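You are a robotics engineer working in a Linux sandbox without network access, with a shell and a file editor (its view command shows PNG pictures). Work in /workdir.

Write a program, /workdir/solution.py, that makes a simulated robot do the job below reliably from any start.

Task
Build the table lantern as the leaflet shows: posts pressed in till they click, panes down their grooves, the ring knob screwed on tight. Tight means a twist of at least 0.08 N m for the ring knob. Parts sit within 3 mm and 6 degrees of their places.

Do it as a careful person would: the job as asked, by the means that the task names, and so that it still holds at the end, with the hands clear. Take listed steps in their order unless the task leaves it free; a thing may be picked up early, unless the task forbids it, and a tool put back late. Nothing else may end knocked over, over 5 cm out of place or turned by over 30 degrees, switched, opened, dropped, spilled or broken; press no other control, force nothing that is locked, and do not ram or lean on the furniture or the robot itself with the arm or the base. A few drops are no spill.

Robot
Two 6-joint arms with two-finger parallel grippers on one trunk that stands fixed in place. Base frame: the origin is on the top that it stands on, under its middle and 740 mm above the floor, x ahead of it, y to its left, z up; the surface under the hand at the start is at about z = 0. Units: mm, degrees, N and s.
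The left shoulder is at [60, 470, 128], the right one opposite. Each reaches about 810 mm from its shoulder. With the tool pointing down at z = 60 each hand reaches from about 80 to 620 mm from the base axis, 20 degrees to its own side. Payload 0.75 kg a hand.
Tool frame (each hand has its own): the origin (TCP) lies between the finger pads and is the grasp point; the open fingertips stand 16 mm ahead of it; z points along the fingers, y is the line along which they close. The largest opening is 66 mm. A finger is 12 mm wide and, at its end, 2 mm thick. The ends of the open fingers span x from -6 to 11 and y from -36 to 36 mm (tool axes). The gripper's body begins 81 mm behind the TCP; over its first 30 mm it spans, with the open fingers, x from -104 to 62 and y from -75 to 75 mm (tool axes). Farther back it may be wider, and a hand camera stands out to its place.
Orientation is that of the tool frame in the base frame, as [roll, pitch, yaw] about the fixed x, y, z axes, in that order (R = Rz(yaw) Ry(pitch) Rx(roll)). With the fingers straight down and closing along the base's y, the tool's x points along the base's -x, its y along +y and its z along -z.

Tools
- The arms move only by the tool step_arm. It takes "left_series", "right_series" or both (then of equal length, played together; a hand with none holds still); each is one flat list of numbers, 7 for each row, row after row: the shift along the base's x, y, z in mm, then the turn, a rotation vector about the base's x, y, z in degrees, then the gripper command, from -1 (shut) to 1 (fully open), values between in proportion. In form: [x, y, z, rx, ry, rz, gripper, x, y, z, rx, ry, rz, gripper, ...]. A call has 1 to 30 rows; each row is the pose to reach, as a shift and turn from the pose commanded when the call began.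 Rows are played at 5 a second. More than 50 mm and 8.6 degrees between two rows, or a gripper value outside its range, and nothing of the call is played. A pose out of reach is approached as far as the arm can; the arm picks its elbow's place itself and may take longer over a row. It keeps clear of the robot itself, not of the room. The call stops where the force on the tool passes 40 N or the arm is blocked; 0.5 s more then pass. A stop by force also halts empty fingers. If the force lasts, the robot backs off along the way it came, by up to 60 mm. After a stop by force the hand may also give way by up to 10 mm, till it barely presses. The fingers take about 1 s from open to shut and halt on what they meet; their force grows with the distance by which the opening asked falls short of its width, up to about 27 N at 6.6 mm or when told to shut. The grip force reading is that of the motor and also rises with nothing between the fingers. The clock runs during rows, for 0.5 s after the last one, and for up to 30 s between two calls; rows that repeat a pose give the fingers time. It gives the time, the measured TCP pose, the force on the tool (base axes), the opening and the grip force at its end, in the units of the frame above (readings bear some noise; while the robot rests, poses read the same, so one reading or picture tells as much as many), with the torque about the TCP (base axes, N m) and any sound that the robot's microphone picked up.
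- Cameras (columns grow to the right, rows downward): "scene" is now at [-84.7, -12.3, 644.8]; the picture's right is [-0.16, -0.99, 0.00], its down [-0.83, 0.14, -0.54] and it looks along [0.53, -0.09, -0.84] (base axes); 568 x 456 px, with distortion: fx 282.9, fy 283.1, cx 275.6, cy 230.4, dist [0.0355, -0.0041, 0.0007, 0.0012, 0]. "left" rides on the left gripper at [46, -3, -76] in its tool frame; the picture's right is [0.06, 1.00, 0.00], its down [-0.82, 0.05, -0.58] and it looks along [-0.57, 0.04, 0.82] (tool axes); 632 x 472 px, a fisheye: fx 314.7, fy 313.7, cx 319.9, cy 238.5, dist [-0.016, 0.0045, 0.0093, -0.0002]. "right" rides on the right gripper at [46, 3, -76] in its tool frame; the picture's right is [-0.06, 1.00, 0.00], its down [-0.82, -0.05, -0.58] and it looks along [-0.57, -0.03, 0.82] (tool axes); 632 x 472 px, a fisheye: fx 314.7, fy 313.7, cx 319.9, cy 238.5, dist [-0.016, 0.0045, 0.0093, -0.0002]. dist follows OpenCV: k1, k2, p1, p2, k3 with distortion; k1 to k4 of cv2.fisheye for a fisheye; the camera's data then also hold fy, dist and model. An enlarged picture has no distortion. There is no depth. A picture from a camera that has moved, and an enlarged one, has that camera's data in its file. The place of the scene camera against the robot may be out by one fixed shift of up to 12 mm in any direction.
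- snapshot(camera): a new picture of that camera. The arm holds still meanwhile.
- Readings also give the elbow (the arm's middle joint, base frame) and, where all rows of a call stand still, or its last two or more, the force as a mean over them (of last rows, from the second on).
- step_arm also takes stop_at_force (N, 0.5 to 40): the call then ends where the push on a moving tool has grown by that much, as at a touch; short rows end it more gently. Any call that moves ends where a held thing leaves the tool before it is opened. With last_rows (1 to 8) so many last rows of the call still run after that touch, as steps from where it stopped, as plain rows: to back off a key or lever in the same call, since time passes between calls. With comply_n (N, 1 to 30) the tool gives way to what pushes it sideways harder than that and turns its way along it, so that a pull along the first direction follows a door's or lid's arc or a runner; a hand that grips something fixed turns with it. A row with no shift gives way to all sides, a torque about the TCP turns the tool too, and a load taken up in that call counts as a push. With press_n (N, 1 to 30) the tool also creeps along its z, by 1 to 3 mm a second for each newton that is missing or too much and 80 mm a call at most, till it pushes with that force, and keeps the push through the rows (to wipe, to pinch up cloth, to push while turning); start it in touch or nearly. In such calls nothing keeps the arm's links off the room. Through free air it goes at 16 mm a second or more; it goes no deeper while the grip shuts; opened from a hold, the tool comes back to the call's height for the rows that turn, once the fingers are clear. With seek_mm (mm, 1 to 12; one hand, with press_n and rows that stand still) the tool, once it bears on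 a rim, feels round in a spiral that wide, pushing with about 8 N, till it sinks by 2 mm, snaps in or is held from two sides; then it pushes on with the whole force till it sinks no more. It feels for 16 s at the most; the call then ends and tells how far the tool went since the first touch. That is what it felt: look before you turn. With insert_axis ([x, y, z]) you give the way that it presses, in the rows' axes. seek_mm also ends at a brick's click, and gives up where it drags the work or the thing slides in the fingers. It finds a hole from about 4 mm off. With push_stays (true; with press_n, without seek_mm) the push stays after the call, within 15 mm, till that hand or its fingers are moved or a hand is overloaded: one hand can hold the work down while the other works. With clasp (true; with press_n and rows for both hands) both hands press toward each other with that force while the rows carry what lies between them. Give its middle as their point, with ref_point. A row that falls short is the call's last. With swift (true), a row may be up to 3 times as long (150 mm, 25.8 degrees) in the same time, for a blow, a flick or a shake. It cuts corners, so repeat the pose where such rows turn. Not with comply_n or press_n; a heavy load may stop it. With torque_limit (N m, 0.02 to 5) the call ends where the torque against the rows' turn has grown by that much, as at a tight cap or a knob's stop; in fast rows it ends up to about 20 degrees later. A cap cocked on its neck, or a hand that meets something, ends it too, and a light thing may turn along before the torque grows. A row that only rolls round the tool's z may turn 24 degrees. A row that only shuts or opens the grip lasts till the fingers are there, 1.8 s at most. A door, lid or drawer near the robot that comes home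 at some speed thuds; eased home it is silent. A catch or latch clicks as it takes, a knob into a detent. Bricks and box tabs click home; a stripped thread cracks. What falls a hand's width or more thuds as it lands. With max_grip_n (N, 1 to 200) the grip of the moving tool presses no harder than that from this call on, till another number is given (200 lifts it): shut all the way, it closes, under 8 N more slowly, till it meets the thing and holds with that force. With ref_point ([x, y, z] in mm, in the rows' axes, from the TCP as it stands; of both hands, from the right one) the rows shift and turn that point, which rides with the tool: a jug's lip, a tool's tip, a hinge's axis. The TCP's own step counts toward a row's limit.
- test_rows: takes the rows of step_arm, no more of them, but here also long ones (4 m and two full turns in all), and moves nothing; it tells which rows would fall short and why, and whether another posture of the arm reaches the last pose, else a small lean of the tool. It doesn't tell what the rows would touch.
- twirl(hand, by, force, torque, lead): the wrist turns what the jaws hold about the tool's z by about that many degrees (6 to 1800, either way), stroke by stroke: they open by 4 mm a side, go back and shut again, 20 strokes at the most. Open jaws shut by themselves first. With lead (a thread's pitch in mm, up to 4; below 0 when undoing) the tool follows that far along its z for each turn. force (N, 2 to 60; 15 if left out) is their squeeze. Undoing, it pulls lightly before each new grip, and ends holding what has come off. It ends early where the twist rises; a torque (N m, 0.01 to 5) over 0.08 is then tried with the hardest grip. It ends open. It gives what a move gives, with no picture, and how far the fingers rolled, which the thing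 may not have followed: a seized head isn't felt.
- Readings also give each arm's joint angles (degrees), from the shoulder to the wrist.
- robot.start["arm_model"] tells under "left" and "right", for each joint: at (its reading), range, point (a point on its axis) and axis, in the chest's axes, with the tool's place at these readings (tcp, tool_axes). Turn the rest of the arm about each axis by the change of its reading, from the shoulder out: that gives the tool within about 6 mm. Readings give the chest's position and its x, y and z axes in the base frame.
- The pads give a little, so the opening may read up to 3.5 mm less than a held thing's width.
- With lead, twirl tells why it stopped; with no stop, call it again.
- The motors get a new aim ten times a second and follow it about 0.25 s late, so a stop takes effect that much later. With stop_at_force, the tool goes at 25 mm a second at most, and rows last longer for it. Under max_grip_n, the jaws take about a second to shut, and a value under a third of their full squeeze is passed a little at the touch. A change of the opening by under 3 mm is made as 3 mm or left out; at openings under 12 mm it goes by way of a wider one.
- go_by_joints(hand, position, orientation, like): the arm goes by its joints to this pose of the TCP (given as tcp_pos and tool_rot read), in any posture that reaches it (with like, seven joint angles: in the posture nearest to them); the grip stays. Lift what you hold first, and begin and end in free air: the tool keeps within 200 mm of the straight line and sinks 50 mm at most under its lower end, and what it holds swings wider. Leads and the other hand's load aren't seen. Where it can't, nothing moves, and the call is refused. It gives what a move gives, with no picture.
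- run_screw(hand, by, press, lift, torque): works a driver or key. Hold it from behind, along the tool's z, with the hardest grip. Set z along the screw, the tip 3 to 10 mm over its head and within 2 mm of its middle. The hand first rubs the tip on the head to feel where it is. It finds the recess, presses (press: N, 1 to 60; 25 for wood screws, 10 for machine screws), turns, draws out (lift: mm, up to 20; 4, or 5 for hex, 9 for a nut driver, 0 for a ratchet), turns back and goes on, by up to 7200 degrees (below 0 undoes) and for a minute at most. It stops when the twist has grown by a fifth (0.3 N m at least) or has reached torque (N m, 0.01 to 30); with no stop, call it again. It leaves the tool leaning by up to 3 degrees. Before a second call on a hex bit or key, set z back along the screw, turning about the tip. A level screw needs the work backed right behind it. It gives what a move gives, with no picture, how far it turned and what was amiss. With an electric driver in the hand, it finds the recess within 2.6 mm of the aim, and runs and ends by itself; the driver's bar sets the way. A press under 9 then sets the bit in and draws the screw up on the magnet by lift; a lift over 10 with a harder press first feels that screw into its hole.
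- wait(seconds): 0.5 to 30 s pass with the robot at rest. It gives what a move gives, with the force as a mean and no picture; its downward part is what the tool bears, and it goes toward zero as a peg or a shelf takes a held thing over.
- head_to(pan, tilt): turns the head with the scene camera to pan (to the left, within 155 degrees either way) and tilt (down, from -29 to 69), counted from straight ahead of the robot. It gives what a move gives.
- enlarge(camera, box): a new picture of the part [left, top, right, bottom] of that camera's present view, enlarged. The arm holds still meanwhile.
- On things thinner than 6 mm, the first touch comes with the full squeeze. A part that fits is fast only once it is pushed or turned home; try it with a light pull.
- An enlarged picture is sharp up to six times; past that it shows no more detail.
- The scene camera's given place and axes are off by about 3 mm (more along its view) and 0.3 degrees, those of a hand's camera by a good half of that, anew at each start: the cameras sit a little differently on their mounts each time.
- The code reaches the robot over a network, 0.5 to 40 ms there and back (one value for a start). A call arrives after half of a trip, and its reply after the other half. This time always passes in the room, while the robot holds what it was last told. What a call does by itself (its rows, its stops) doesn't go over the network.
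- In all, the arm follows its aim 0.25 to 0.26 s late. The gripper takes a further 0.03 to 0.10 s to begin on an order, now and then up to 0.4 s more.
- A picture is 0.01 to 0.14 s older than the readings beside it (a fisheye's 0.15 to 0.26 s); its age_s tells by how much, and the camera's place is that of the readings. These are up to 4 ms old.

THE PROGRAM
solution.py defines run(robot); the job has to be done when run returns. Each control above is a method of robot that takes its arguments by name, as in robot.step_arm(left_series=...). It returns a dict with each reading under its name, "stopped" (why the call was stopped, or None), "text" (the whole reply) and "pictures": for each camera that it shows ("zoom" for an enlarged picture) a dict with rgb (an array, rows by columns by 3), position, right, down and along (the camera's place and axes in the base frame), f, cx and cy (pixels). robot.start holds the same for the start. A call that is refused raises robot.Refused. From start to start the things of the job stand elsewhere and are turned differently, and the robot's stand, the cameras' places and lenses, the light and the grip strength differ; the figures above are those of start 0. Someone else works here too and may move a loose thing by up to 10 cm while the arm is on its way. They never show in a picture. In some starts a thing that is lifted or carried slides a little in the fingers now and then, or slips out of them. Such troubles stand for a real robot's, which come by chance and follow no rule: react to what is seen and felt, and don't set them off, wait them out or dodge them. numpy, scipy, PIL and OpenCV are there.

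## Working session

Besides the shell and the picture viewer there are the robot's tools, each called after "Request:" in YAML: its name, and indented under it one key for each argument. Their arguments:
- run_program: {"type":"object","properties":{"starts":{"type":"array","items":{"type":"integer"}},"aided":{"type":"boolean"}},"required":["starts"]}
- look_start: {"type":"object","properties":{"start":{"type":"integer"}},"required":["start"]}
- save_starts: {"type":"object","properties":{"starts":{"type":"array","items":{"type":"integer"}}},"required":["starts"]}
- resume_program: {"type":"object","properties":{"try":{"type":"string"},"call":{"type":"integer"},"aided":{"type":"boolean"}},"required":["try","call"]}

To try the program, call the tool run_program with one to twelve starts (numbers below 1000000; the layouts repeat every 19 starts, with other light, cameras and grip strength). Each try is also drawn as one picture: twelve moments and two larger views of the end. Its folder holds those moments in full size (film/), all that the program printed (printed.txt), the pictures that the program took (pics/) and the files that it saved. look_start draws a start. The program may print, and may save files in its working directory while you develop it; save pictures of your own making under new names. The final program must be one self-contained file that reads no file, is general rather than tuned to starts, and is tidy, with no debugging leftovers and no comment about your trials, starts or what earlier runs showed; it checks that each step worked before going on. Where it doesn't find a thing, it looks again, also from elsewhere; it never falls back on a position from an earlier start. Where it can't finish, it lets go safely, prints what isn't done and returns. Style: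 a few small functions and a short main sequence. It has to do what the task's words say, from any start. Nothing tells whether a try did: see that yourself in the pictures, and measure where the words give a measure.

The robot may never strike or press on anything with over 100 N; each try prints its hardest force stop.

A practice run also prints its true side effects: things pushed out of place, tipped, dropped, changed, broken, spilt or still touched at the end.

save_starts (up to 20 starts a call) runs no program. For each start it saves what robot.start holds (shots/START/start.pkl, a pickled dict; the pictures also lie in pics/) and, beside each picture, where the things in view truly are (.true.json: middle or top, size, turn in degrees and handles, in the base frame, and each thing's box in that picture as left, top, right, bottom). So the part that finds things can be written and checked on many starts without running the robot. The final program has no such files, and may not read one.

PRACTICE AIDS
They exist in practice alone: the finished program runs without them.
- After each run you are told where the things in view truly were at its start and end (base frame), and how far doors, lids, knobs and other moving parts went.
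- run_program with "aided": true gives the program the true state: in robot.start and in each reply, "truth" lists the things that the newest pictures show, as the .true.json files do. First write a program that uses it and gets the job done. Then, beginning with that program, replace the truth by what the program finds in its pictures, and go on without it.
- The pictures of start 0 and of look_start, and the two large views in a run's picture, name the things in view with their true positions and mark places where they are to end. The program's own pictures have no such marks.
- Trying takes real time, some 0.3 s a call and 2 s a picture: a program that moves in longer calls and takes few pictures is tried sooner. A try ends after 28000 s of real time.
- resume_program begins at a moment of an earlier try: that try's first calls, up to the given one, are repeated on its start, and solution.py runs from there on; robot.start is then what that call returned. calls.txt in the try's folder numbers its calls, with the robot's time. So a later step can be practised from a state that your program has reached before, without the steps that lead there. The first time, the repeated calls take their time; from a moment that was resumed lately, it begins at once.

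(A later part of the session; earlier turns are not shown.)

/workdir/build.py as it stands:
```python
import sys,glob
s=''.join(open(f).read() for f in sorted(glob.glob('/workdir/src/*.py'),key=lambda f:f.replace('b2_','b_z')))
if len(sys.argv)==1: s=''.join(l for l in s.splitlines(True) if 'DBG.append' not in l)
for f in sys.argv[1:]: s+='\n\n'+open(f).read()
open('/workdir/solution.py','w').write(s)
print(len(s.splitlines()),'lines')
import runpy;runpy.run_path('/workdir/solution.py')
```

```bash
cd /workdir && ls && ls src dev runs | head -150 && wc -l solution.py src/*.py && cat dev/x16.py && cat dev/hooks.py | head -120
```

```text
build.py
dev
dl.sh
ed.py
fits.sh
last.sh
lg.py
mont.py
names.py
pano
pics
runs
shots
solution.py
src
start0
dev:
__pycache__
an2.py
an2b.py
an3.py
basic.py
corr.py
dims.py
dims2.py
dims3.py
dims4.py
drops.py
final_048.py
hooks.py
kin.py
lay.py
pano.py
plot.py
replay.py
sc1.py
sc2.py
sc3.py
selfcol.py
selfcol2.py
selfcol3.py
side.py
site.py
srch.py
stat.py
stiff.py
torture.py
x1.py
x10.py
x11.py
x12.py
x13.py
x14.py
x15.py
x16.py
x2.py
x3.py
x4.py
x5.py
x6.py
x7.py
x8.py
x9.py

runs:
002_start0
003_start0
004_start0
005_start0
006_start1
007_start1
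008_start4
009_start2
010_start3
011_start3
012_start3
013_start3
014_start3
015_start3
016_start3
017_start3
018_start3
019_start3
020_start3
021_start3
022_start3
023_start3
024_start0
024_start1
024_start10
024_start11
024_start2
024_start3
024_start4
024_start5
024_start6
024_start7
024_start8
024_start9
025_start12
025_start13
025_start14
025_start15
025_start16
025_start17
025_start18
026_start3
026_start5
027_start18
027_start3
027_start5
027_start9
028_start1
028_start10
028_start14
028_start18
028_start2
028_start4
028_start7
028_start9
029_start1
030_start1
031_start1
032_start1
033_start1
034_start1
035_start1
036_start1
037_start1
038_start1
039_start1
040_start12
040_start3
041_start0
041_start11
041_start15
041_start6
042_start12
042_start3
043_start19
043_start20
043_start21
043_start22
043_start23
043_start24
043_start25
043_start26
043_start27
043_start28
043_start29
043_start30
044_start14
044_start18
044_start7
045_start18
045_start7
046_start31
046_start32
046_start33
046_start34
046_start35
046_start36
046_start37
046_start38
046_start39
046_start40
  2074 solution.py
    81 src/a_geo.py
    99 src/b2_parts.py
    74 src/b_shapes.py
   201 src/c_vision.py
    64 src/d_kin.py
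   227 src/e_world.py
   185 src/f_arm.py
   104 src/g_plan.py
   272 src/h_parts.py
   589 src/j_job.py
  3970 total
# practice only: opens the fingers on the way, to rehearse finding a dropped part
DROPS={6:1,7:1,8:1,9:1};_arm=[False];_rng=[None]
_play=Hand.play
def play(self,aims):
    if _arm[0] and self.load and len(aims)>8 and self.load.hold and DROPS.get(_N[0],0)>0:
        if _rng[0] is None: _rng[0]=np.random.default_rng(int(abs(self.robot.start['left_tcp_pos'][0])*1000)+CALLS[0])
        DROPS[_N[0]]-=1;k=int(_rng[0].integers(3,min(13,len(aims)-2)));_play(self,aims[:k]);self.opening=min(66,self.gap+25);_play(self,[aims[k]]*3);self.opening=0
        say(' DROP at row',k,'of',len(aims),apply(self.load.pose,self.load.shape.middle));self.lose_aim();raise Trouble('dropped for practice')
    _play(self,aims)
Hand.play=play
_travel=travel
def travel(hand,goal):
    _arm[0]=_sys._getframe(1).f_code.co_name =='put_in'
    try: _travel(hand,goal)
    finally: _arm[0]=False
_K=[0];_pick=pick
def pick(part,hold): _N[0]=_K[0];_pick(part,hold)
def panes_true(robot):
    robot.snapshot(camera='scene')
    return [(t['centre'],t['yaw'],t['tilt']) for t in robot.truth if 'snow' in t['name'] and not (t['centre'][2] in (64,81) and t['tilt']<5)]
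def build(bench,steps):
    robot=bench.left.robot
    for k,(parts,place) in enumerate(steps[:9]):
        _K[0]=k+1
        for attempt in range(5):
            try:
                if attempt:
                    free_hands(bench)
                    if k>4 and attempt==1:
                        cv2.imwrite(f'scene{k+1}.jpg',robot.enlarge(camera='scene',box=[80,90,400,330])['pictures']['zoom']['rgb'][:,:,::-1])
                        say(' TRUTH',k+1,panes_true(robot))
                    find(bench,max(0,attempt-2)%3)
                    if k>4 and attempt>1 and any(p.lost for p in parts): attempt=9;require(parts)
                install(bench,parts,bench.base,place)
                if k>4: say(' RESULT',k+1,'ok after',attempt)
                break
            except Trouble as t:
                if attempt in (4,9) or 'get under' in str(t) and attempt>1:
                    say(' RESULT',k+1,'failed',t)
                    for p in [p for p in parts if p.haunts]:
                        if p.hold: set_down(p.hold.hand)
                        parts.remove(p);p.haunts=[];bench.everything.remove(p)
                    free_hands(bench);break
# ---- development hooks (never part of the final file)
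import pickle as _pk, os as _os, time as _time, sys as _sys, traceback as _tb
np.set_printoptions(precision=1,suppress=True,linewidth=220)
LOG=[];CALLS=[0];_t0=_time.time();_F=[None]
def say(*a):
    if _F[0] is None: _F[0]=open('log.txt','w') if 'runs' in _os.getcwd() else _sys.stdout
    print(*a,file=_F[0],flush=True)
class _Dbg(list):
    def append(s,x): say('    dbg',*(x if isinstance(x,tuple) else [x]))
DBG=_Dbg()
class Counted:
    def __init__(s,robot): s._r=robot;s.start=robot.start;s.Refused=robot.Refused;s.truth=robot.start.get('truth');s.clock=0
    def __getattr__(s,n):
        if n.startswith('__'): raise AttributeError(n)
        f=getattr(s._r,n)
        def g(**k):
            try: r=f(**k)
            except s.Refused as e: CALLS[0]+=1;say('   !! refused',n,e);raise
            CALLS[0]+=1
            if r.get('truth'): s.truth=r['truth']
            s.clock=r.get('clock',s.clock)
            if r.get('stopped') or 'out of reach' in r.get('text',''): say('   !!',n,r.get('stopped'),[l[:200] for l in r['text'].split('\n') if 'out of reach' in l])
            snd=[l for l in r.get('text','').split('\n') if 'heard' in l]
            if snd: say('   ~~',snd)
            return r
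        return g
def _draw(view,shape,T,others,name):
    im=((view.rgb/255.)**0.7*255).astype(np.uint8)[:,:,::-1].copy()
    s=visible(view,shape,T,others,1500)
    if len(s[0]):
        d=misfit(view,s,T[None],False)[0]
        for p,e in zip(view.project(apply(T,s[0])),d): cv2.circle(im,tuple(np.rint(p).astype(int)),0 if e<1.5 else 1,(0,255,0) if e<1.5 else (0,0,255),-1)
    cv2.putText(im,name,(65,18),0,.55,(0,255,255),1)
    _os.makedirs('fits',exist_ok=True);cv2.imwrite('fits/'+name.split(' ')[0]+'.jpg',im,[1,88]);return len(s[0])
_fit=fit;_last=[]
def fit(view,shape,T,cov,others,*a):
    f=_fit(view,shape,T,cov,others,*a)
    if not a: _last.append(f.score)
    _V[:]=view,shape,others;return f
_V=[]
_learn=Camera.learn
def learn(self,thing,f,*a):
    if f.pose is None: say('  not found',thing.name);return False
    C=self.belief.error(self,thing);t=twist_of(inv(thing.pose)@f.pose);view,shape,others=_V;sc='/'.join('%.2f'%x for x in _last);_last.clear()
    if f.score==0: say(f'  [--- c{CALLS[0]}] {self.name}>{thing.name} hidden');return False
    n=_draw(view,shape,f.pose,others,f'{len(LOG):03d} {self.name} {thing.name} {f.score:.2f}');r=_learn(self,thing,f,*a)
    say(f'  [{len(LOG):03d} c{CALLS[0]}] {self.name}>{thing.name} {sc or "%.2f"%f.score} n{n} d{t} chi{t@inv(C+spread(.2,.1))@t:.0f} sd{np.sqrt(np.diag(self.belief.error(self,thing)))}'+('' if r else ' NO'))
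    LOG.append(0);return r
Camera.learn=learn
def _wrap(name,before=None,after=None):
    f=globals()[name]
    def g(*a,**k):
        if before: before(*a,**k)
        r=f(*a,**k)
        if after: after(r,*a,**k)
        return r
    globals()[name]=g
def _ft(h): return h.reply[h.name+'_force'],h.reply[h.name+'_ft_torque']
def _stamp(): return f'c{CALLS[0]} t{_B[0].left.robot.clock:.0f} r{_time.time()-_t0:.0f}'
_B=[None];_N=[0]
def _inst(b,parts,seat,place):
    _N[0]=1+sum(p.parent in (b.base,b.roof) and p not in parts for p in b.everything if p is not b.base);save(b,'%02d_c%d'%(_N[0],CALLS[0]));say('==',_N[0],parts[0].name,_stamp())
_wrap('install',_inst)
_wrap('move_base',lambda b:(save(b,'00_c%d'%CALLS[0]),say('== base',_stamp())))
_wrap('choose',None,lambda r,*a:say(' way %.1f'%r[0].cost,[(h.hand.name,twist_of(h.pose).round().tolist()) for h in r[0].holds]))
_wrap('choose_site',None,lambda r,h,b,s:say(' site',twist_of(r),'from',twist_of(b.pose),_stamp()))
_wrap('grab',None,lambda r,p,H,seen:say(' grabbed gap',H[0].gap,'hold err',twist_of(inv(H[2])@inv(p.local)),'grip',H[0].reply[H[0].name+'_grip_force']))
_wrap('pick',None,lambda r,p,H:say(' lifted',H[0].gap,*_ft(H[0]),_stamp()))
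_wrap('line_up',None,lambda r,h,p,s,pl,z:say(' hover',offset(p,s,pl),'q',h.q))
_wrap('enter',None,lambda r,h,p,s,pl:say(' enter',r,offset(p,s,pl),*_ft(h)))
_wrap('put_in',lambda b,h,p,s,pl:(save(b,'%02dp_c%d'%(_N[0],CALLS[0])),say(' put_in',_stamp())),lambda r,b,h,p,s,pl:say(' down',offset(p,s,pl),*_ft(h),h.gap))
_wrap('free_hands',lambda b:(save(b,'free_c%d'%CALLS[0]),say(' FREE',[(h.name,h.gap,h.pose[:3,3]) for h in b.hands if h.load],_stamp())))
_wrap('find',None,lambda r,b,*a:say(' found',*[f'{p.name[:6]}{p.pose[:3,3].round().astype(int)}' for p in b.everything if p.kind is not LEAFLET and p.parent is None]))
_wrap('search',None,lambda r,*a:r[1].score<.63 and say('   search best %.2f'%r[1].score,None if r[0] is None else r[0][:3,3]))
_wrap('inspect',lambda b,p:say(' inspect',p.name,p.parent and p.parent.name,apply(p.pose,p.shape.middle),p.pose[:3,2]*100,'truth',[(t['centre'],t['yaw'],t['tilt']) for t in getattr(b[0].robot,'truth',None) or [] if p.name in t['name'] and norm(np.subtract(t['centre'],apply(p.pose,p.shape.middle)))<45]),lambda r,b,p:say(' inspected',r,apply(p.pose,p.shape.middle),p.pose[:3,2]*100,_stamp()))
_wrap('shove',lambda h,p:(save(_B[0],'shove_c%d'%CALLS[0]),say(' shove',apply(p.pose,p.shape.middle),_stamp())),lambda r,h,p:say(' shoved to',apply(p.pose,p.shape.middle),_stamp()))
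_wrap('peer',None,lambda r,h,*a,**k:say(' peer',h.name,h.q))
_Ti=Trouble.__init__
def _ti(s,*a): say(' TROUBLE',*a,'c%d'%CALLS[0]);_Ti(s,*a)
Trouble.__init__=_ti
def true_pose(t):
    x,y,z=t['centre'];n=t['name']
    if 'knob' in n: return shift(x,y,z)@turn(z=t['yaw'])@turn(x=t['tilt']+.5*(t['tilt']>100))@shift(z=-23)
    if 'bees' in n and t['tilt']>80: return shift(x,y,0)@turn(z=t['yaw']+90)@shift(-35,0,20)@turn(y=90)
    dz={'cast':17,'snow':57,'bees':35,'top ':6,'corn':56,'post':10.5,'pane':12.5}.get(n[:4],37.5 if 'roof' in n else 132.5)
    T=shift(x,y,z-dz)@turn(z=t['yaw'])
    if abs(T[2,3])<1.1: T[2,3]=0
    return T
class _P(_pk.Pickler):
    def persistent_id(s,o):
        if isinstance(o,Counted): return 'robot'
        if isinstance(o,type) and globals().get(o.__name__) is o: return o.__name__
        if isinstance(o,(Kind,Grip,Shape)):
            for k,v in globals().items():
                if v is o: return k
                if isinstance(v,Kind):
                    if v.shape is o: return k+'.shape'
                    for i,g in enumerate(v.grips):
                        if g is o: return f'{k}.grips[{i}]'
def save(bench,tag):
    if "runs" not in _os.getcwd(): return
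    with open(f'state_{tag}.pkl','wb') as f: _P(f).dump((bench,CALLS[0],_N[0]))
def load(robot,path):
    class U(_pk.Unpickler):
        def persistent_load(s,k): return robot if k=='robot' else eval(k)
    bench,CALLS[0],_N[0]=U(open(path,'rb')).load();_B[0]=bench
    for p in bench.base.belief.things(): p.__dict__.setdefault('started',False);p.__dict__.setdefault('fell',None);p.__dict__.setdefault('missed',[])
    return bench
class Off:
    Refused=KeyError;clock=0
    def __init__(s,n): s.start=_pk.load(open(f'/workdir/shots/{n}/start.pkl','rb'))
def offline(n):
    import json
    tr=json.load(open(f'/workdir/shots/{n}/pics/000_scene.true.json'))['things'];b=Bench(Off(n))
    for p in b.parts: p.put(None,true_pose([t for t in tr if p.name in t['name']][0]),spread(1,1))
    for h in b.hands: h.joints.reading=np.array([5*h.linkage.signs[0],-35,75,0,110,0.]);h.joints.correct()
    return b
_Bi=Bench.__init__
def _bi(s,r): _B[0]=s;_Bi(s,r)
Bench.__init__=_bi
```

```bash
cd /workdir && python3 build.py dev/hooks.py dev/x16.py && python3 names.py; tail -5 solution.py; cat src/j_job.py
```

```text
2074 lines
undefined {}
unused ['offline', 'persistent_id', 'persistent_load']
                    say(' RESULT',k+1,'failed',t)
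                    for p in [p for p in parts if p.haunts]:
                        if p.hold: set_down(p.hold.hand)
                        parts.remove(p);p.haunts=[];bench.everything.remove(p)
                    free_hands(bench);break


# ---------------------------------------------------------------- finding the things

TABLE = np.array([*itertools.product(range(-40, 601, 80), range(-560, 561, 80), (0, 100)), (700, -300, 280), (700, 300, 280)])


class Bench:
    """The robot and the things on its table."""

    def __init__(self, robot):
        belief = Belief()
        Thing(belief, 'robot', robot_shape())
        self.scene = Camera(belief, robot, 'scene', None, camera_pose(robot.start['pictures']['scene']), spread(7, 0.3))
        self.hands = self.left, self.right = [Hand(belief, robot, side) for side in ('left', 'right')]
        self.left.other, self.right.other = self.right, self.left
        self.parts = [Part(belief, kind) for kind in (LEAFLET, BASE, POST_BOARD, PANE_BOARD, ROOF, FRAME, CANDLE, KNOB)]
        _, self.base, self.post_board, self.pane_board, self.roof, self.frame, self.candle, self.knob = self.parts
        self.posts = [Part(belief, POST, self.post_board, shift(x, 0, 21), spread([0.4, 0.4, 0.2], 1)) for x in SLOTS]
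        self.panes = [Part(belief, PANE, self.pane_board, shift(x, 0, 25) @ turn(y=-1.75) @ turn(z=90) @ shift(z=-18),
                           spread([0.7, 0.5, 0.3], [1.5, 0.2, 0.4])) for x in SLOTS]
        self.everything = self.parts + self.posts + self.panes


def park(*hands):
    for hand in hands:
        rest = np.array([5 * hand.linkage.signs[0], -35, 75, 0, 110, 0])
        if np.abs(hand.q - rest).max() > 5:
            travel(hand, rest)


def peer(hand, point, yaws=range(0, 360, 15), distance=280, past=()):
    """Takes the hand's camera to the easiest place from which it sees the point along one of these yaws,
    if it can, past these boxes."""
    for farther in (0, 70, 140):
        poses = holds(point, yaws, range(-40, 11, 10), apply(hand.camera.local, [0, 0, distance + farther]))
        cost = effort(hand, poses[None])
        cost[cost < np.inf] += 25 * crowding(clearance(hand, hand.angles(poses[cost < np.inf]), hand_balls(66)), 35)
        cost += (40 - box_gaps(np.linspace(point, (poses @ hand.camera.local)[:, :3, 3], 12)[2:], past).min(0)).clip(0) / 6
        if cost.min() < np.inf:
            hand.opening = 66
            return travel(hand, hand.angles(poses[cost.argmin()]))
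    raise Trouble(f'the {hand.name} hand has no place to look from')


def watch(hand, part, T, point):
    """If it can, takes the hand's camera to see this point of a part at the pose T; a pane only shows its faces."""
    yaws = yaw_of(T @ turn(z=90)) + 90 + np.array(either(45, 135, 15)) if part.kind is PANE else range(0, 360, 15)
    with contextlib.suppress(Trouble):
        peer(hand, apply(T, point), yaws)


def views(bench, spot=None, first=0):
    """The scene camera and the cameras of the empty hands in turn, each with its view of the table."""
    for hand in np.roll([None, *nearest_first(bench.hands, 0 if spot is None else spot)], -first):
        with contextlib.suppress(Trouble):
            park(*bench.hands)
            if hand and not hand.load:
                peer(hand, hand.linkage.shoulder * [4, 0.4, 0] if spot is None else spot * [1, 1, 0], distance=480)
                yield hand.camera, hand.camera.view(TABLE, 500)
        if not hand:
            yield bench.scene, bench.scene.view(TABLE, 850)


def upended(part):
    """The turn that swaps a part's ends."""
    return shift(*2 * part.shape.middle) @ turn(y=180)


def nearest_first(hands, point):
    return sorted(hands, key=lambda hand: norm(hand.linkage.shoulder - point))


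def inspect(hands, part):
    """Tells by close looks whether a fallen part is where it is thought to be, and which way round a post is."""
    middle = apply(part.pose, part.shape.middle)
    for hand in nearest_first(hands, middle):
        with contextlib.suppress(Trouble):
            park(hand.other)
            peer(hand, middle, distance=230, past=boxes_of(hand.camera.others(part)))
            view, others = hand.camera.view_of(part), hand.camera.others(part)
            if part.parent is None:
                view.leave_out(others)
            if hand.camera.see(view, part, FOUND if part.parent else part.kind.likeness - 0.04):
                if part.kind is POST and part.parent is None:
                    ends = [fit(view, part.shape, part.pose @ T, spread([0.5, 0.5, 4], 0.5), others) for T in (np.eye(4), upended(part))]
                    DBG.append(('ends', ends[0].score, ends[1].score))
                    if ends[1].score > ends[0].score:
                        part.put(None, ends[1].pose, spread(1.5, 1))
                return True
    return False


def retrieve(bench, part):
    """Finds a part that has fallen: in a slot or seat beneath where it was last, or wherever it has come to rest."""
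    part.lose()
    haunts = [(parent, local, spread(1, 1)) for parent, local in part.haunts
              if parent and norm(apply(parent.pose @ local, part.shape.middle)[:2] - part.fell[:2]) < 45]
    lying = ((None, *guess) for camera, view in views(bench, part.fell) for guess in camera.guesses(view, part))
    for guess in itertools.chain(haunts, lying):
        part.put(*guess)
        if inspect(bench.hands, part):
            if part.kind is PANE and part.pose[2, 2] < 0:
                part.put(None, part.pose @ upended(part), spread(2, 1))
            return
        part.put(None, NOWHERE, spread(1, 1))


def find(bench, first=0):
    """Looks for all that stands loose or is being worked on: where it should be, then all over the table."""
    parts = [part for part in bench.everything if (part.parent is None or part.haunts) and not part.hold]
    for camera, view in views(bench, None, first):
        parts = [part for part in parts if not (part.fell is None and camera.see(view, part) or part.squarely and camera.discover(view, part))]
        if not any(part.squarely for part in parts):
            break
    for part in parts:
        if part.haunts and (part.lost or not inspect(bench.hands, part)):
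            retrieve(bench, part)
    park(*bench.hands)


def require(parts):
    for part in parts:
        if part.lost:
            raise Trouble(f'cannot find the {part.name}')


def survey(bench):
    """Finds everything, and learns how each arm errs from looks at things that the scene camera has seen."""
    for hand in bench.hands:
        hand.find_aim()
        hand.swing([hand.q - 15 * SHOULDER])
        park(hand)
        hand.camera.look(hand)
    find(bench)
    require(bench.parts)
    for hand, thing in ((bench.right, bench.roof), (bench.left, bench.post_board)):
        for target in (thing, bench.base):
            with contextlib.suppress(Trouble):
                peer(hand, target.pose[:3, 3], distance=330)
                hand.camera.look(target)
        park(hand)


def confirm(bench, hands, *things):
    """Looks at the things with the hands' cameras and, if none of them finds one, with the scene camera."""
    for thing, found in zip(things, np.any([hand.camera.look(*things) for hand in hands], 0)):
        if not found and not bench.scene.look(thing)[0]:
            raise Trouble(f'the {thing.name} is not where it was expected')


def find_wick(bench, candle):
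    """Tells the ends of a lying candle apart by the pale wick."""
    hand, flip = bench.left if candle.pose[1, 3] > 0 else bench.right, upended(candle)
    peer(hand, apply(candle.pose, [0, 0, 35]), yaw_of(candle.pose @ turn(y=-90)) + np.array([0, 180, *either(15, 165, 150)]), 240)
    if (inv(candle.pose) @ hand.camera.pose)[2, 3] < 35:
        candle.put(None, candle.pose @ flip, candle.slack() / 4 + spread(0.2, 0.2))
    confirm(bench, [hand], candle)
    spots = apply(candle.pose, [[x, y, 72] for x, y in itertools.product(np.linspace(-5, 5, 21), repeat=2)])
    view = hand.camera.view(apply(candle.pose, circle(25, 70)))
    u, v = np.clip(view.project(spots), 0, view.size - 1).astype(int).T
    paleness = cv2.blur(view.rgb, (3, 3))[v, u, 2] / (cv2.blur(view.rgb, (3, 3))[v, u, 0] + 1.0)
    DBG.append(np.percentile(paleness, [50, 97]))
    if np.percentile(paleness, 97) < 1.2 * np.median(paleness):
        candle.put(None, candle.pose @ flip, candle.slack() / 16 + spread(0.2, 0.2))


# ---------------------------------------------------------------- taking and passing

def grips(hand, grip):
    """Whether the fingers stand as far apart as they do in this grip."""
    return max(grip.width - 5, 0.5) < hand.gap < grip.width + 3


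def check_hold(part):
    if not grips(part.hold.hand, part.hold.grip):
        raise Trouble(f'the {part.name} is not in the fingers')


def close_on(part, hold):
    """Shuts the fingers, which centre the part between them."""
    hand, grip, pose = hold
    hand.grip(0)
    if not grips(hand, grip):
        raise Trouble(f'the fingers have missed the {part.name}')
    part.attach(hand)
    part.hold = hold
    part.doubt(part.in_fingers([0.3, 5, 0.3], [5, 0.3, 5]))
    hand.belief.learn(hand, part, inv(pose), inv(part.in_fingers([100, 0.3, 100], [0.3, 100, 0.4])))


def approach(part, hold, seen):
    """Sets the open fingers round the part, guided by looks at the things in seen."""
    hand, grip, pose = hold
    hand.opening = grip.opening
    travel(hand, hand.reach(part.pose @ pose @ shift(z=-grip.depth - 15)))
    if not hand.camera.look(*seen)[0] and seen[0].shape is not PANE.shape:
        raise Trouble(f'the {seen[0].name} is not where it was expected')
    hand.line(part.pose @ pose @ shift(z=-grip.depth), 20)
    hand.line(part.pose @ pose, 10)
    hand.camera.look(*seen)
    hand.settle(part.pose @ pose, PAD, 1.5)


def grab(part, hold, seen):
    approach(part, hold, seen)
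    close_on(part, hold)


def back_off(hand):
    """Takes the hand clear of other things: up with a load, else backward."""
    for _ in range(8):
        if clearance(hand, hand.q) < 8:
            hand.line(shift(z=20) @ hand.pose if hand.load else hand.pose @ shift(z=-20), 7)


def pick(part, hold):
    """Grips the part and lifts it clear of where it stood."""
    part.haunts.append((part.parent, part.local))
    part.missed.append(hold)
    if part.kind is PANE and part.parent is None and not inspect([hold.hand], part):
        raise Trouble('the pane is not where it was expected')
    grab(part, hold, [part.parent, part] if part.parent else [part])
    part.started, part.missed = False, []
    hold.hand.line(shift(z=40) @ hold.hand.pose, 6, hold=2)
    back_off(hold.hand)
    check_hold(part)


def hand_over(part, hold):
    """Passes the part to the other hand in the air."""
    (giver, given, _), (taker, grip, pose), random = part.hold, hold, np.random.default_rng(0)
    park(taker)
    meetings = poses_of(shift(300, 0, 240), np.c_[random.uniform(-130, 130, (8000, 3)),
                                                  Rotation.random(8000, 0).as_rotvec(degrees=True)])
    giving = np.array([meetings @ inv(part.local) @ shift(z=z) for z in (0, -60)])
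    getting = np.array([meetings @ pose @ shift(z=z) for z in (0, -grip.depth - 15)])
    cost = effort(giver, giving) + effort(taker, getting)
    cost += meetings[:, 2, 2] < (0.8 if part.kind is PANE else -1)
    best = np.argsort(cost)[:min(60, np.isfinite(cost).sum())]
    room = np.minimum(clearance(giver, giver.angles(giving[:, best])),
                      clearance(taker, taker.angles(getting[:, best]), grip.balls, [part])).min(0)
    if not (room > 30).any():
        raise Trouble(f'the hands cannot meet to pass the {part.name}')
    travel(giver, giver.angles(giving[0, best[np.argmin(cost[best] + 10 * crowding(room, 30))]]))
    check_hold(part)
    part.doubt(part.in_fingers(0.5, 2))
    if part.kind is PANE:
        watch(taker, part, part.pose, part.shape.middle)
        taker.camera.look(part)
        grab(part, hold, [giver])
    else:
        giver.camera.look(part)
        grab(part, hold, [part])
    giver.grip(given.opening)
    giver.line(giver.pose @ shift(z=-60), 12)
    park(giver)


SCOOP = Grip(44, 44, 40, *(edge_holds(turn(x=slant) @ shift(0, -17 * np.sign(slant), 7)) for slant in either(20, 60, 10)))


def scoop(hands, pane):
    """Takes a pane that lies too flat for a square grip: one finger reaches under a raised edge,
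    and the pane swings into the grip as it is lifted."""
    slant = 6 * (1 - np.abs(SCOOP.holds[:, 1, 1]))
    hand, i = easiest(hands, [strain(hand, SCOOP, taking(SCOOP, pane.pose @ SCOOP.holds), [pane],
                                     slant + 3 * pane.misses(hand, SCOOP.holds)) for hand in hands], 'get under the pane')
    slanted, flat = Hold(hand, SCOOP, SCOOP.holds[i]), edge_holds()
    DBG.append(('scoop', hand.name, 'slant', either(20, 60, 10)[i // 120], 'hold', np.array(np.unravel_index(i % 120, (4, 3, 2, 5)))))
    pane.missed.append(slanted)
    if not inspect([hand], pane):
        raise Trouble('the pane is not where it was expected')
    approach(pane, slanted, [pane])
    DBG.append(('at', twist_of(inv(pane.pose @ slanted.pose) @ hand.pose), hand.force))
    hand.grip(0)
    DBG.append(('shut', hand.gap, hand.force))
    hand.line(shift(z=90) @ hand.pose, 6, free=False)
    DBG.append(('up', hand.gap, hand.force))
    pane.hold = Hold(hand, PANE.grips[0], flat[i % len(flat)])
    pane.put(hand, inv(pane.hold.pose), spread(0.3, 0.3))
    pane.doubt(pane.slack())
    check_hold(pane)


TIP = 3.65, 0, 15.7     # the end of the shut fingers in the tool frame
SHUT = Grip(0, 0, 50, np.eye(4)[None])


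def shove(hands, part):
    """Sets the shut fingertips on a lying part that no hand can take, and drags it to where it has more room."""
    point = apply(part.pose, part.shape.middle) + [0, 0, part.kind.grips[0].width / 2 - 4]
    if part.kind is KNOB:
        point = apply(part.pose, [0, 0, 29]) - [0, 0, 3]
    moves = poses_of(np.eye(4), np.c_[[*itertools.product(range(-120, 121, 12), repeat=2)], np.zeros((441, 4))])
    room, passable = way_room(part, moves @ part.pose)
    taken = np.array([(moves @ part.pose)[:, None] @ np.vstack([grip.holds[::3] for grip in part.kind.grips])])
    ease = np.min([np.sort(effort(hand, taken))[:, :10].clip(max=8).mean(1) for hand in hands], 0)
    length = norm(moves[:, :3, 3], axis=1)
    cost = np.where(passable & (length > 20), 8 * crowding(room.clip(max=60), 0) + ease + length / 200, np.inf)
    moves, cost = moves[np.argsort(cost)[:40]], np.sort(cost)[:40]
    presses = holds(point, yaw_of(part.pose @ turn(y=-90)) + np.array(either(45, 135, 15)), range(-40, 41, 10), TIP)
    presses = np.vstack([presses @ shift(*TIP) @ turn(x=lean) @ shift(*np.negative(TIP)) for lean in (0, -15, 15, -30, 30)])
    flanks = apply(inv(part.pose) @ presses, SHUT.balls[SHUT.balls[:, 2] < -5, :3])
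    presses = presses[box_gaps(flanks, part.shape.boxes).min(1) > 3]
    starts, ends = np.broadcast_arrays(presses, moves[:, None] @ presses)
    poses = np.array([shift(z=50) @ starts, starts, ends, shift(z=50) @ ends]).reshape(4, -1, 4, 4)
    hand, i = easiest(hands, [strain(hand, SHUT, shift(z=3) @ poses, [part], np.repeat(cost, len(presses)))
                              for hand in hands], f'get at the {part.name}')
    press, move = inv(part.pose) @ poses[1, i], moves[i // len(presses)]
    park(hand.other)
    hand.opening = 0
    travel(hand, hand.angles(poses[0, i]))
    hand.camera.look(part)
    hand.settle(shift(z=20) @ part.pose @ press, TIP, 1.5)
    free = hand.force[2]
    for z in range(11, -3, -2):
        touch = shift(z=z) @ part.pose @ press
        hand.line(touch, 3, free=False)
        DBG.append(('touch', z, hand.force, (hand.pose - touch)[:3, 3]))
        if hand.force[2] > free + 5:
            break
    hand.line(move @ touch, 6, free=False)
    hand.line(shift(z=50) @ hand.pose)
    part.put(None, move @ part.pose, turned(part.pose, spread([6, 6, 3], [5, 5, 12]), part.shape.middle))
    part.fell = apply(part.pose, part.shape.middle)
    part.haunts.append((None, part.local))


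def move_base(bench):
    """Drags the base, bearing half its weight, till it stands where the hands reach all its places."""
    base, grip = bench.base, BASE.grips[0]
    for _ in range(4):
        site = choose_site(bench.hands, base, places(bench))
        if norm(twist_of(inv(base.pose) @ site)) < 2:
            return
        ends = np.array([base.pose @ grip.holds @ shift(z=-grip.depth - 15), base.pose @ grip.holds, site @ grip.holds])
        along = np.abs(ends[1, :, :3, 1] @ (site - base.pose)[:3, 3])
        hand, i = easiest(bench.hands, [strain(hand, grip, ends, [base], -along / 30) for hand in bench.hands], 'move the base')
        grab(base, Hold(hand, grip, grip.holds[i]), [base])
        try:
            lift = hand.lean(-6, PAD)
            hand.bias = hand.bias + lift
            hand.play([hand.aim + lift] * 2)
            hand.line(site @ inv(base.local), 5, free=False, hold=3)
            hand.bias = hand.bias - lift
            hand.play([hand.aim - lift] * 2)
        finally:
            hand.grip(grip.opening)
            base.leave(None, shift(*base.pose[:2, 3]) @ turn(z=yaw_of(base.pose)), spread([5, 5, 0.2], [0.1, 0.1, 10]))
        hand.line(hand.pose @ shift(z=-grip.depth - 15))
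        confirm(bench, [hand], base)
        park(hand)
        bench.scene.look(base)


# ---------------------------------------------------------------- putting in

NUDGES = (0, 0), (0, 0), (0, 2), (0, -2), (2, 0), (-2, 0)    # mm beside its place at which a part is tried


def offset(part, seat, place):
    """The part's twist from its place on the seat."""
    return twist_of(inv(seat.pose @ place) @ part.pose)


def lowering(hand, part, mm):
    """The turn of the shoulder that lowers the part by so much."""
    return SHOULDER * np.degrees(mm / norm((part.pose[:3, 3] - hand.linkage.shoulder)[:2]))


def line_up(hand, part, seat, place, height):
    """Holds the part this high over what takes it, so that the shoulder alone will lower it to its entry."""
    kind = part.kind
    q = hand.reach(seat.pose @ place @ shift(z=kind.entry) @ inv(part.local))
    hand.settle(hand.pose_at(q - lowering(hand, part, kind.clear - kind.entry + height)), apply(part.local, [0, 0, kind.foot]))


def enter(hand, part, seat, place):
    """Lowers the part through its entry, at first by the shoulder alone, so that the other joints stay
    where they stick; tells whether it went in."""
    drop = offset(part, seat, place)[2] - part.kind.entry + 4
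    arc = np.linspace(hand.q, hand.q + lowering(hand, part, drop), int(drop / 2) + 1)[1:]
    end = seat.pose @ place @ shift(z=part.kind.entry - 10) @ inv(part.local)
    onward = [] if part.kind is KNOB else hand.straight(hand.pose_at(arc[-1]), end, 3)
    hand.follow([*arc, arc[-1], *onward], free=False)
    return offset(part, seat, place)[2] < part.kind.entry - (1 if part.kind is KNOB else 4.5)


def put_in(bench, hand, part, seat, place):
    """Brings the held part over its place, watched by the other hand's camera too, and slides it home."""
    kind, above = part.kind, seat.pose @ place @ shift(z=part.kind.clear)
    travel(hand, hand.reach(above @ inv(part.local)) - 3 * SHOULDER)
    check_hold(part)
    watch(hand.other, part, above, [0, 0, 10])
    for nudge in NUDGES:
        aim = place @ shift(*nudge)
        part.doubt(part.in_fingers([1.5, 0.1, 1.5], [0.2, 1.5, 0.2]))
        confirm(bench, [hand, hand.other], seat, part)
        line_up(hand, part, seat, aim, 5)
        for camera in (hand.camera, hand.other.camera):
            camera.look(seat, part)
        line_up(hand, part, seat, aim, 4)
        hand.heard = ''
        if enter(hand, part, seat, aim):
            break
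        hand.line(seat.pose @ place @ shift(z=kind.clear + 7) @ inv(part.local), 5)
        check_hold(part)
    else:
        raise Trouble(f'the {part.name} does not enter')
    for z in [z for z in (80, 40, -2) if z < kind.entry and kind is not KNOB]:
        hand.line(seat.pose @ aim @ shift(z=z) @ inv(part.local), 4, free=False)
        if offset(part, seat, place)[2] > z + 7:
            raise Trouble(f'the {part.name} sticks')


def press_home(hand, post):
    """Bears down on the post, harder each time, till it clicks."""
    for newtons in (10, 14, 18, 22, 26):
        if 'snap' not in hand.heard and 'click' not in hand.heard:
            aim, lean = hand.aim, hand.lean(newtons, post.local[:3, 3])
            hand.play([aim + share * lean for share in (0.3, 0.6, 0.8, 0.9, 1, 1, 1, 1, 0.6, 0.3, 0)])
    if 'snap' not in hand.heard and 'click' not in hand.heard:
        raise Trouble('a post does not click')


def regrip(hand, knob, roof, place):
    """Lets go of the ring, rolls back by half a turn and pinches it again."""
    hold, before = knob.hold, yaw_of(inv(roof.pose) @ knob.pose)
    hand.grip(46)
    height = np.clip(offset(knob, roof, place)[2] - 0.5, 0, 6.4)
    knob.leave(roof, place @ shift(z=height) @ turn(z=before + 180), spread([0.3, 0.3, 1], [0.5, 0.5, 3]))
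    hand.spin(-180)
    hand.camera.look(roof, knob)
    for _ in range(3):
        hand.settle(knob.pose @ hold.pose, (0, 0, 0), 1.2)
        hand.relax()
        if abs(offset(hand, knob, hold.pose)[2]) < 2.5:
            break
    close_on(knob, hold)
    hand.relax(hand.lean(2, PAD))


def screw_on(hand, knob, roof, place):
    """Turns the knob down its stud till it is tight."""
    hand.relax(hand.lean(2, PAD))
    for step in range(200):
        if hand.joints.reading[5] > 150:
            regrip(hand, knob, roof, place)
        hand.spin(20)
        knob.started = True
        DBG.append(('screw', 20 * step + 20, hand.gap, hand.reply[hand.name + '_ft_torque'], hand.reply[hand.name + '_force'], offset(knob, roof, place)[:5]))
        if abs(hand.torque[2]) > 0.3:
            return
    raise Trouble('the knob does not get tight')


def let_go(hand, part, seat, place):
    """Opens and withdraws."""
    grip = part.hold.grip
    hand.relax()
    hand.grip(grip.opening)
    part.leave(seat, place, spread([1, 1, 2], [1, 1, 15]) if part.kind is KNOB else spread(1, 1))
    hand.line(hand.pose @ shift(z=-grip.depth), 12, hold=2)


def install(bench, parts, seat, place):
    """Puts one of these like parts in its place, going on with one that is begun, and strikes it from the list."""
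    require(parts)
    park(*bench.hands)
    if parts[0].kind is CANDLE and parts[0].pose[2, 2] < 0.5 and not parts[0].hold:
        find_wick(bench, parts[0])
    begun = [part for part in parts if part.haunts]
    try:
        (_, part, chain), place = choose(bench.hands, begun or parts, seat.pose @ place)
    except Trouble:
        part = (begun or parts)[0]
        if part.kind in (CANDLE, POST, KNOB) and part.parent is None and abs(part.pose[2, 2]) < 0.7:
            shove(bench.hands, part)
        if part.kind is PANE and part.parent is None:
            scoop(bench.hands, part)
        raise
    hand, place = chain[-1].hand, inv(seat.pose) @ place
    if part.started and part.parent is seat:
        grab(part, chain[-1], [seat, part])
    else:
        if not part.hold:
            pick(part, chain[0])
        for hold in chain[1:]:
            hand_over(part, hold)
        if part.kind is KNOB:   # square to the roof, with the wrist wound back
            place = place @ turn(z=(hand.reach(seat.pose @ place @ inv(part.local))[5] + 160) // 90 * 90)
        part.haunts.append((seat, place))
        put_in(bench, hand, part, seat, place)
    if part.kind is POST:
        press_home(hand, part)
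    if part.kind is KNOB:
        screw_on(hand, part, seat, shift(z=66))
        place = place @ turn(z=yaw_of(inv(seat.pose @ place) @ part.pose))
    let_go(hand, part, seat, place)
    confirm(bench, [hand, hand.other], seat, part)
    miss = offset(part, seat, place)
    DBG.append(('sits', miss))
    if part.kind is not POST and (norm(miss[:3]) > (3 if part.kind is PANE else 2.5) or np.degrees(np.arccos(pose_of(miss)[2, 2])) > 4):
        raise Trouble(f'the {part.name} does not sit in its place')
    part.haunts = []
    parts.remove(part)


# ---------------------------------------------------------------- when something goes wrong

def free_hands(bench):
    """Takes both arms away from what they may touch; what is no longer in the fingers counts as lost."""
    for hand in bench.hands:
        if hand.load:
            hand.grip(0)
        if hand.load and not grips(hand, hand.load.hold.grip):
            hand.load.lose()
        elif hand.load and hand.load.started:
            hand.load.leave(bench.roof, inv(bench.roof.pose) @ hand.load.pose, spread(1, 3))
    for hand in sorted(bench.hands, key=lambda hand: bool(hand.load)):
        with contextlib.suppress(Trouble):
            if not hand.load and hand.opening == 0:
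                hand.grip(min(66, hand.gap + 20))
            back_off(hand)
            park(hand)


def persist(bench, step, *arguments):
    """Does a step; after a trouble it finds out where everything is now, and tries again."""
    for attempt in range(7):
        try:
            if attempt:
                free_hands(bench)
                find(bench, max(0, attempt - 2) % 3)
            return step(bench, *arguments)
        except (Trouble, np.linalg.LinAlgError) as trouble:
            print('Trouble:', trouble)
    raise Trouble('giving up')


def set_down(hand):
    """Puts a held part back in its board or, failing that, on a free spot of the table."""
    part = hand.load
    spots = [parent.pose @ local for parent, local in part.haunts[:1] if parent and parent.kind in (POST_BOARD, PANE_BOARD)]
    spots += [shift(x, y) @ rest for x in range(150, 500, 60) for y in range(-400, 401, 80) for rest in part.kind.rests[::2]]
    for spot in spots:
        q = hand.angles(np.array([shift(z=z) @ spot @ inv(part.local) for z in (25, 0)]))
        if hand.spare(q).min() > 1 and clearance(hand, q[0]) > 5 and clearance(hand, q[1], part.hold.grip.balls, [part]) > 0:
            travel(hand, q[0])
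            hand.settle(hand.pose_at(q[0]), part.local[:3, 3])
            hand.line(spot @ inv(part.local), 4, free=False)
            return let_go(hand, part, None, spot)
    raise Trouble(f'there is no place to set the {part.name} down')


# ---------------------------------------------------------------- the job

def places(bench):
    """The leaflet's steps: the like parts of which one is taken, and its place on the base; far corners first."""
    corners = sorted(square(50, 24), key=lambda p: -norm(apply(bench.base.pose, p) - bench.left.linkage.shoulder))
    return ([([bench.candle], shift(z=24))] + [(bench.posts, shift(*corner)) for corner in corners]
            + [(bench.panes, turn(z=yaw) @ shift(0, 50, 24)) for yaw in QUARTERS]
            + [([bench.frame], shift(z=139.3)), ([bench.roof], shift(z=143.3)), ([bench.knob], shift(z=209.3))])


def build(bench, steps):
    for parts, place in steps[:]:
        seat, place = (bench.roof, shift(z=66)) if parts[0] is bench.knob else (bench.base, place)
        persist(bench, install, parts, seat, place)
        steps.pop(0)


def run(robot):
    bench = Bench(robot)
    steps = places(bench)
    try:
        persist(bench, survey)
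        persist(bench, move_base)
        steps = places(bench)
        build(bench, steps)
    except Trouble:
        print('Not done:', ', '.join(parts[0].name for parts, _ in steps))
        free_hands(bench)
        for hand in bench.hands:
            with contextlib.suppress(Trouble):
                if hand.load:
                    set_down(hand)
    free_hands(bench)
```

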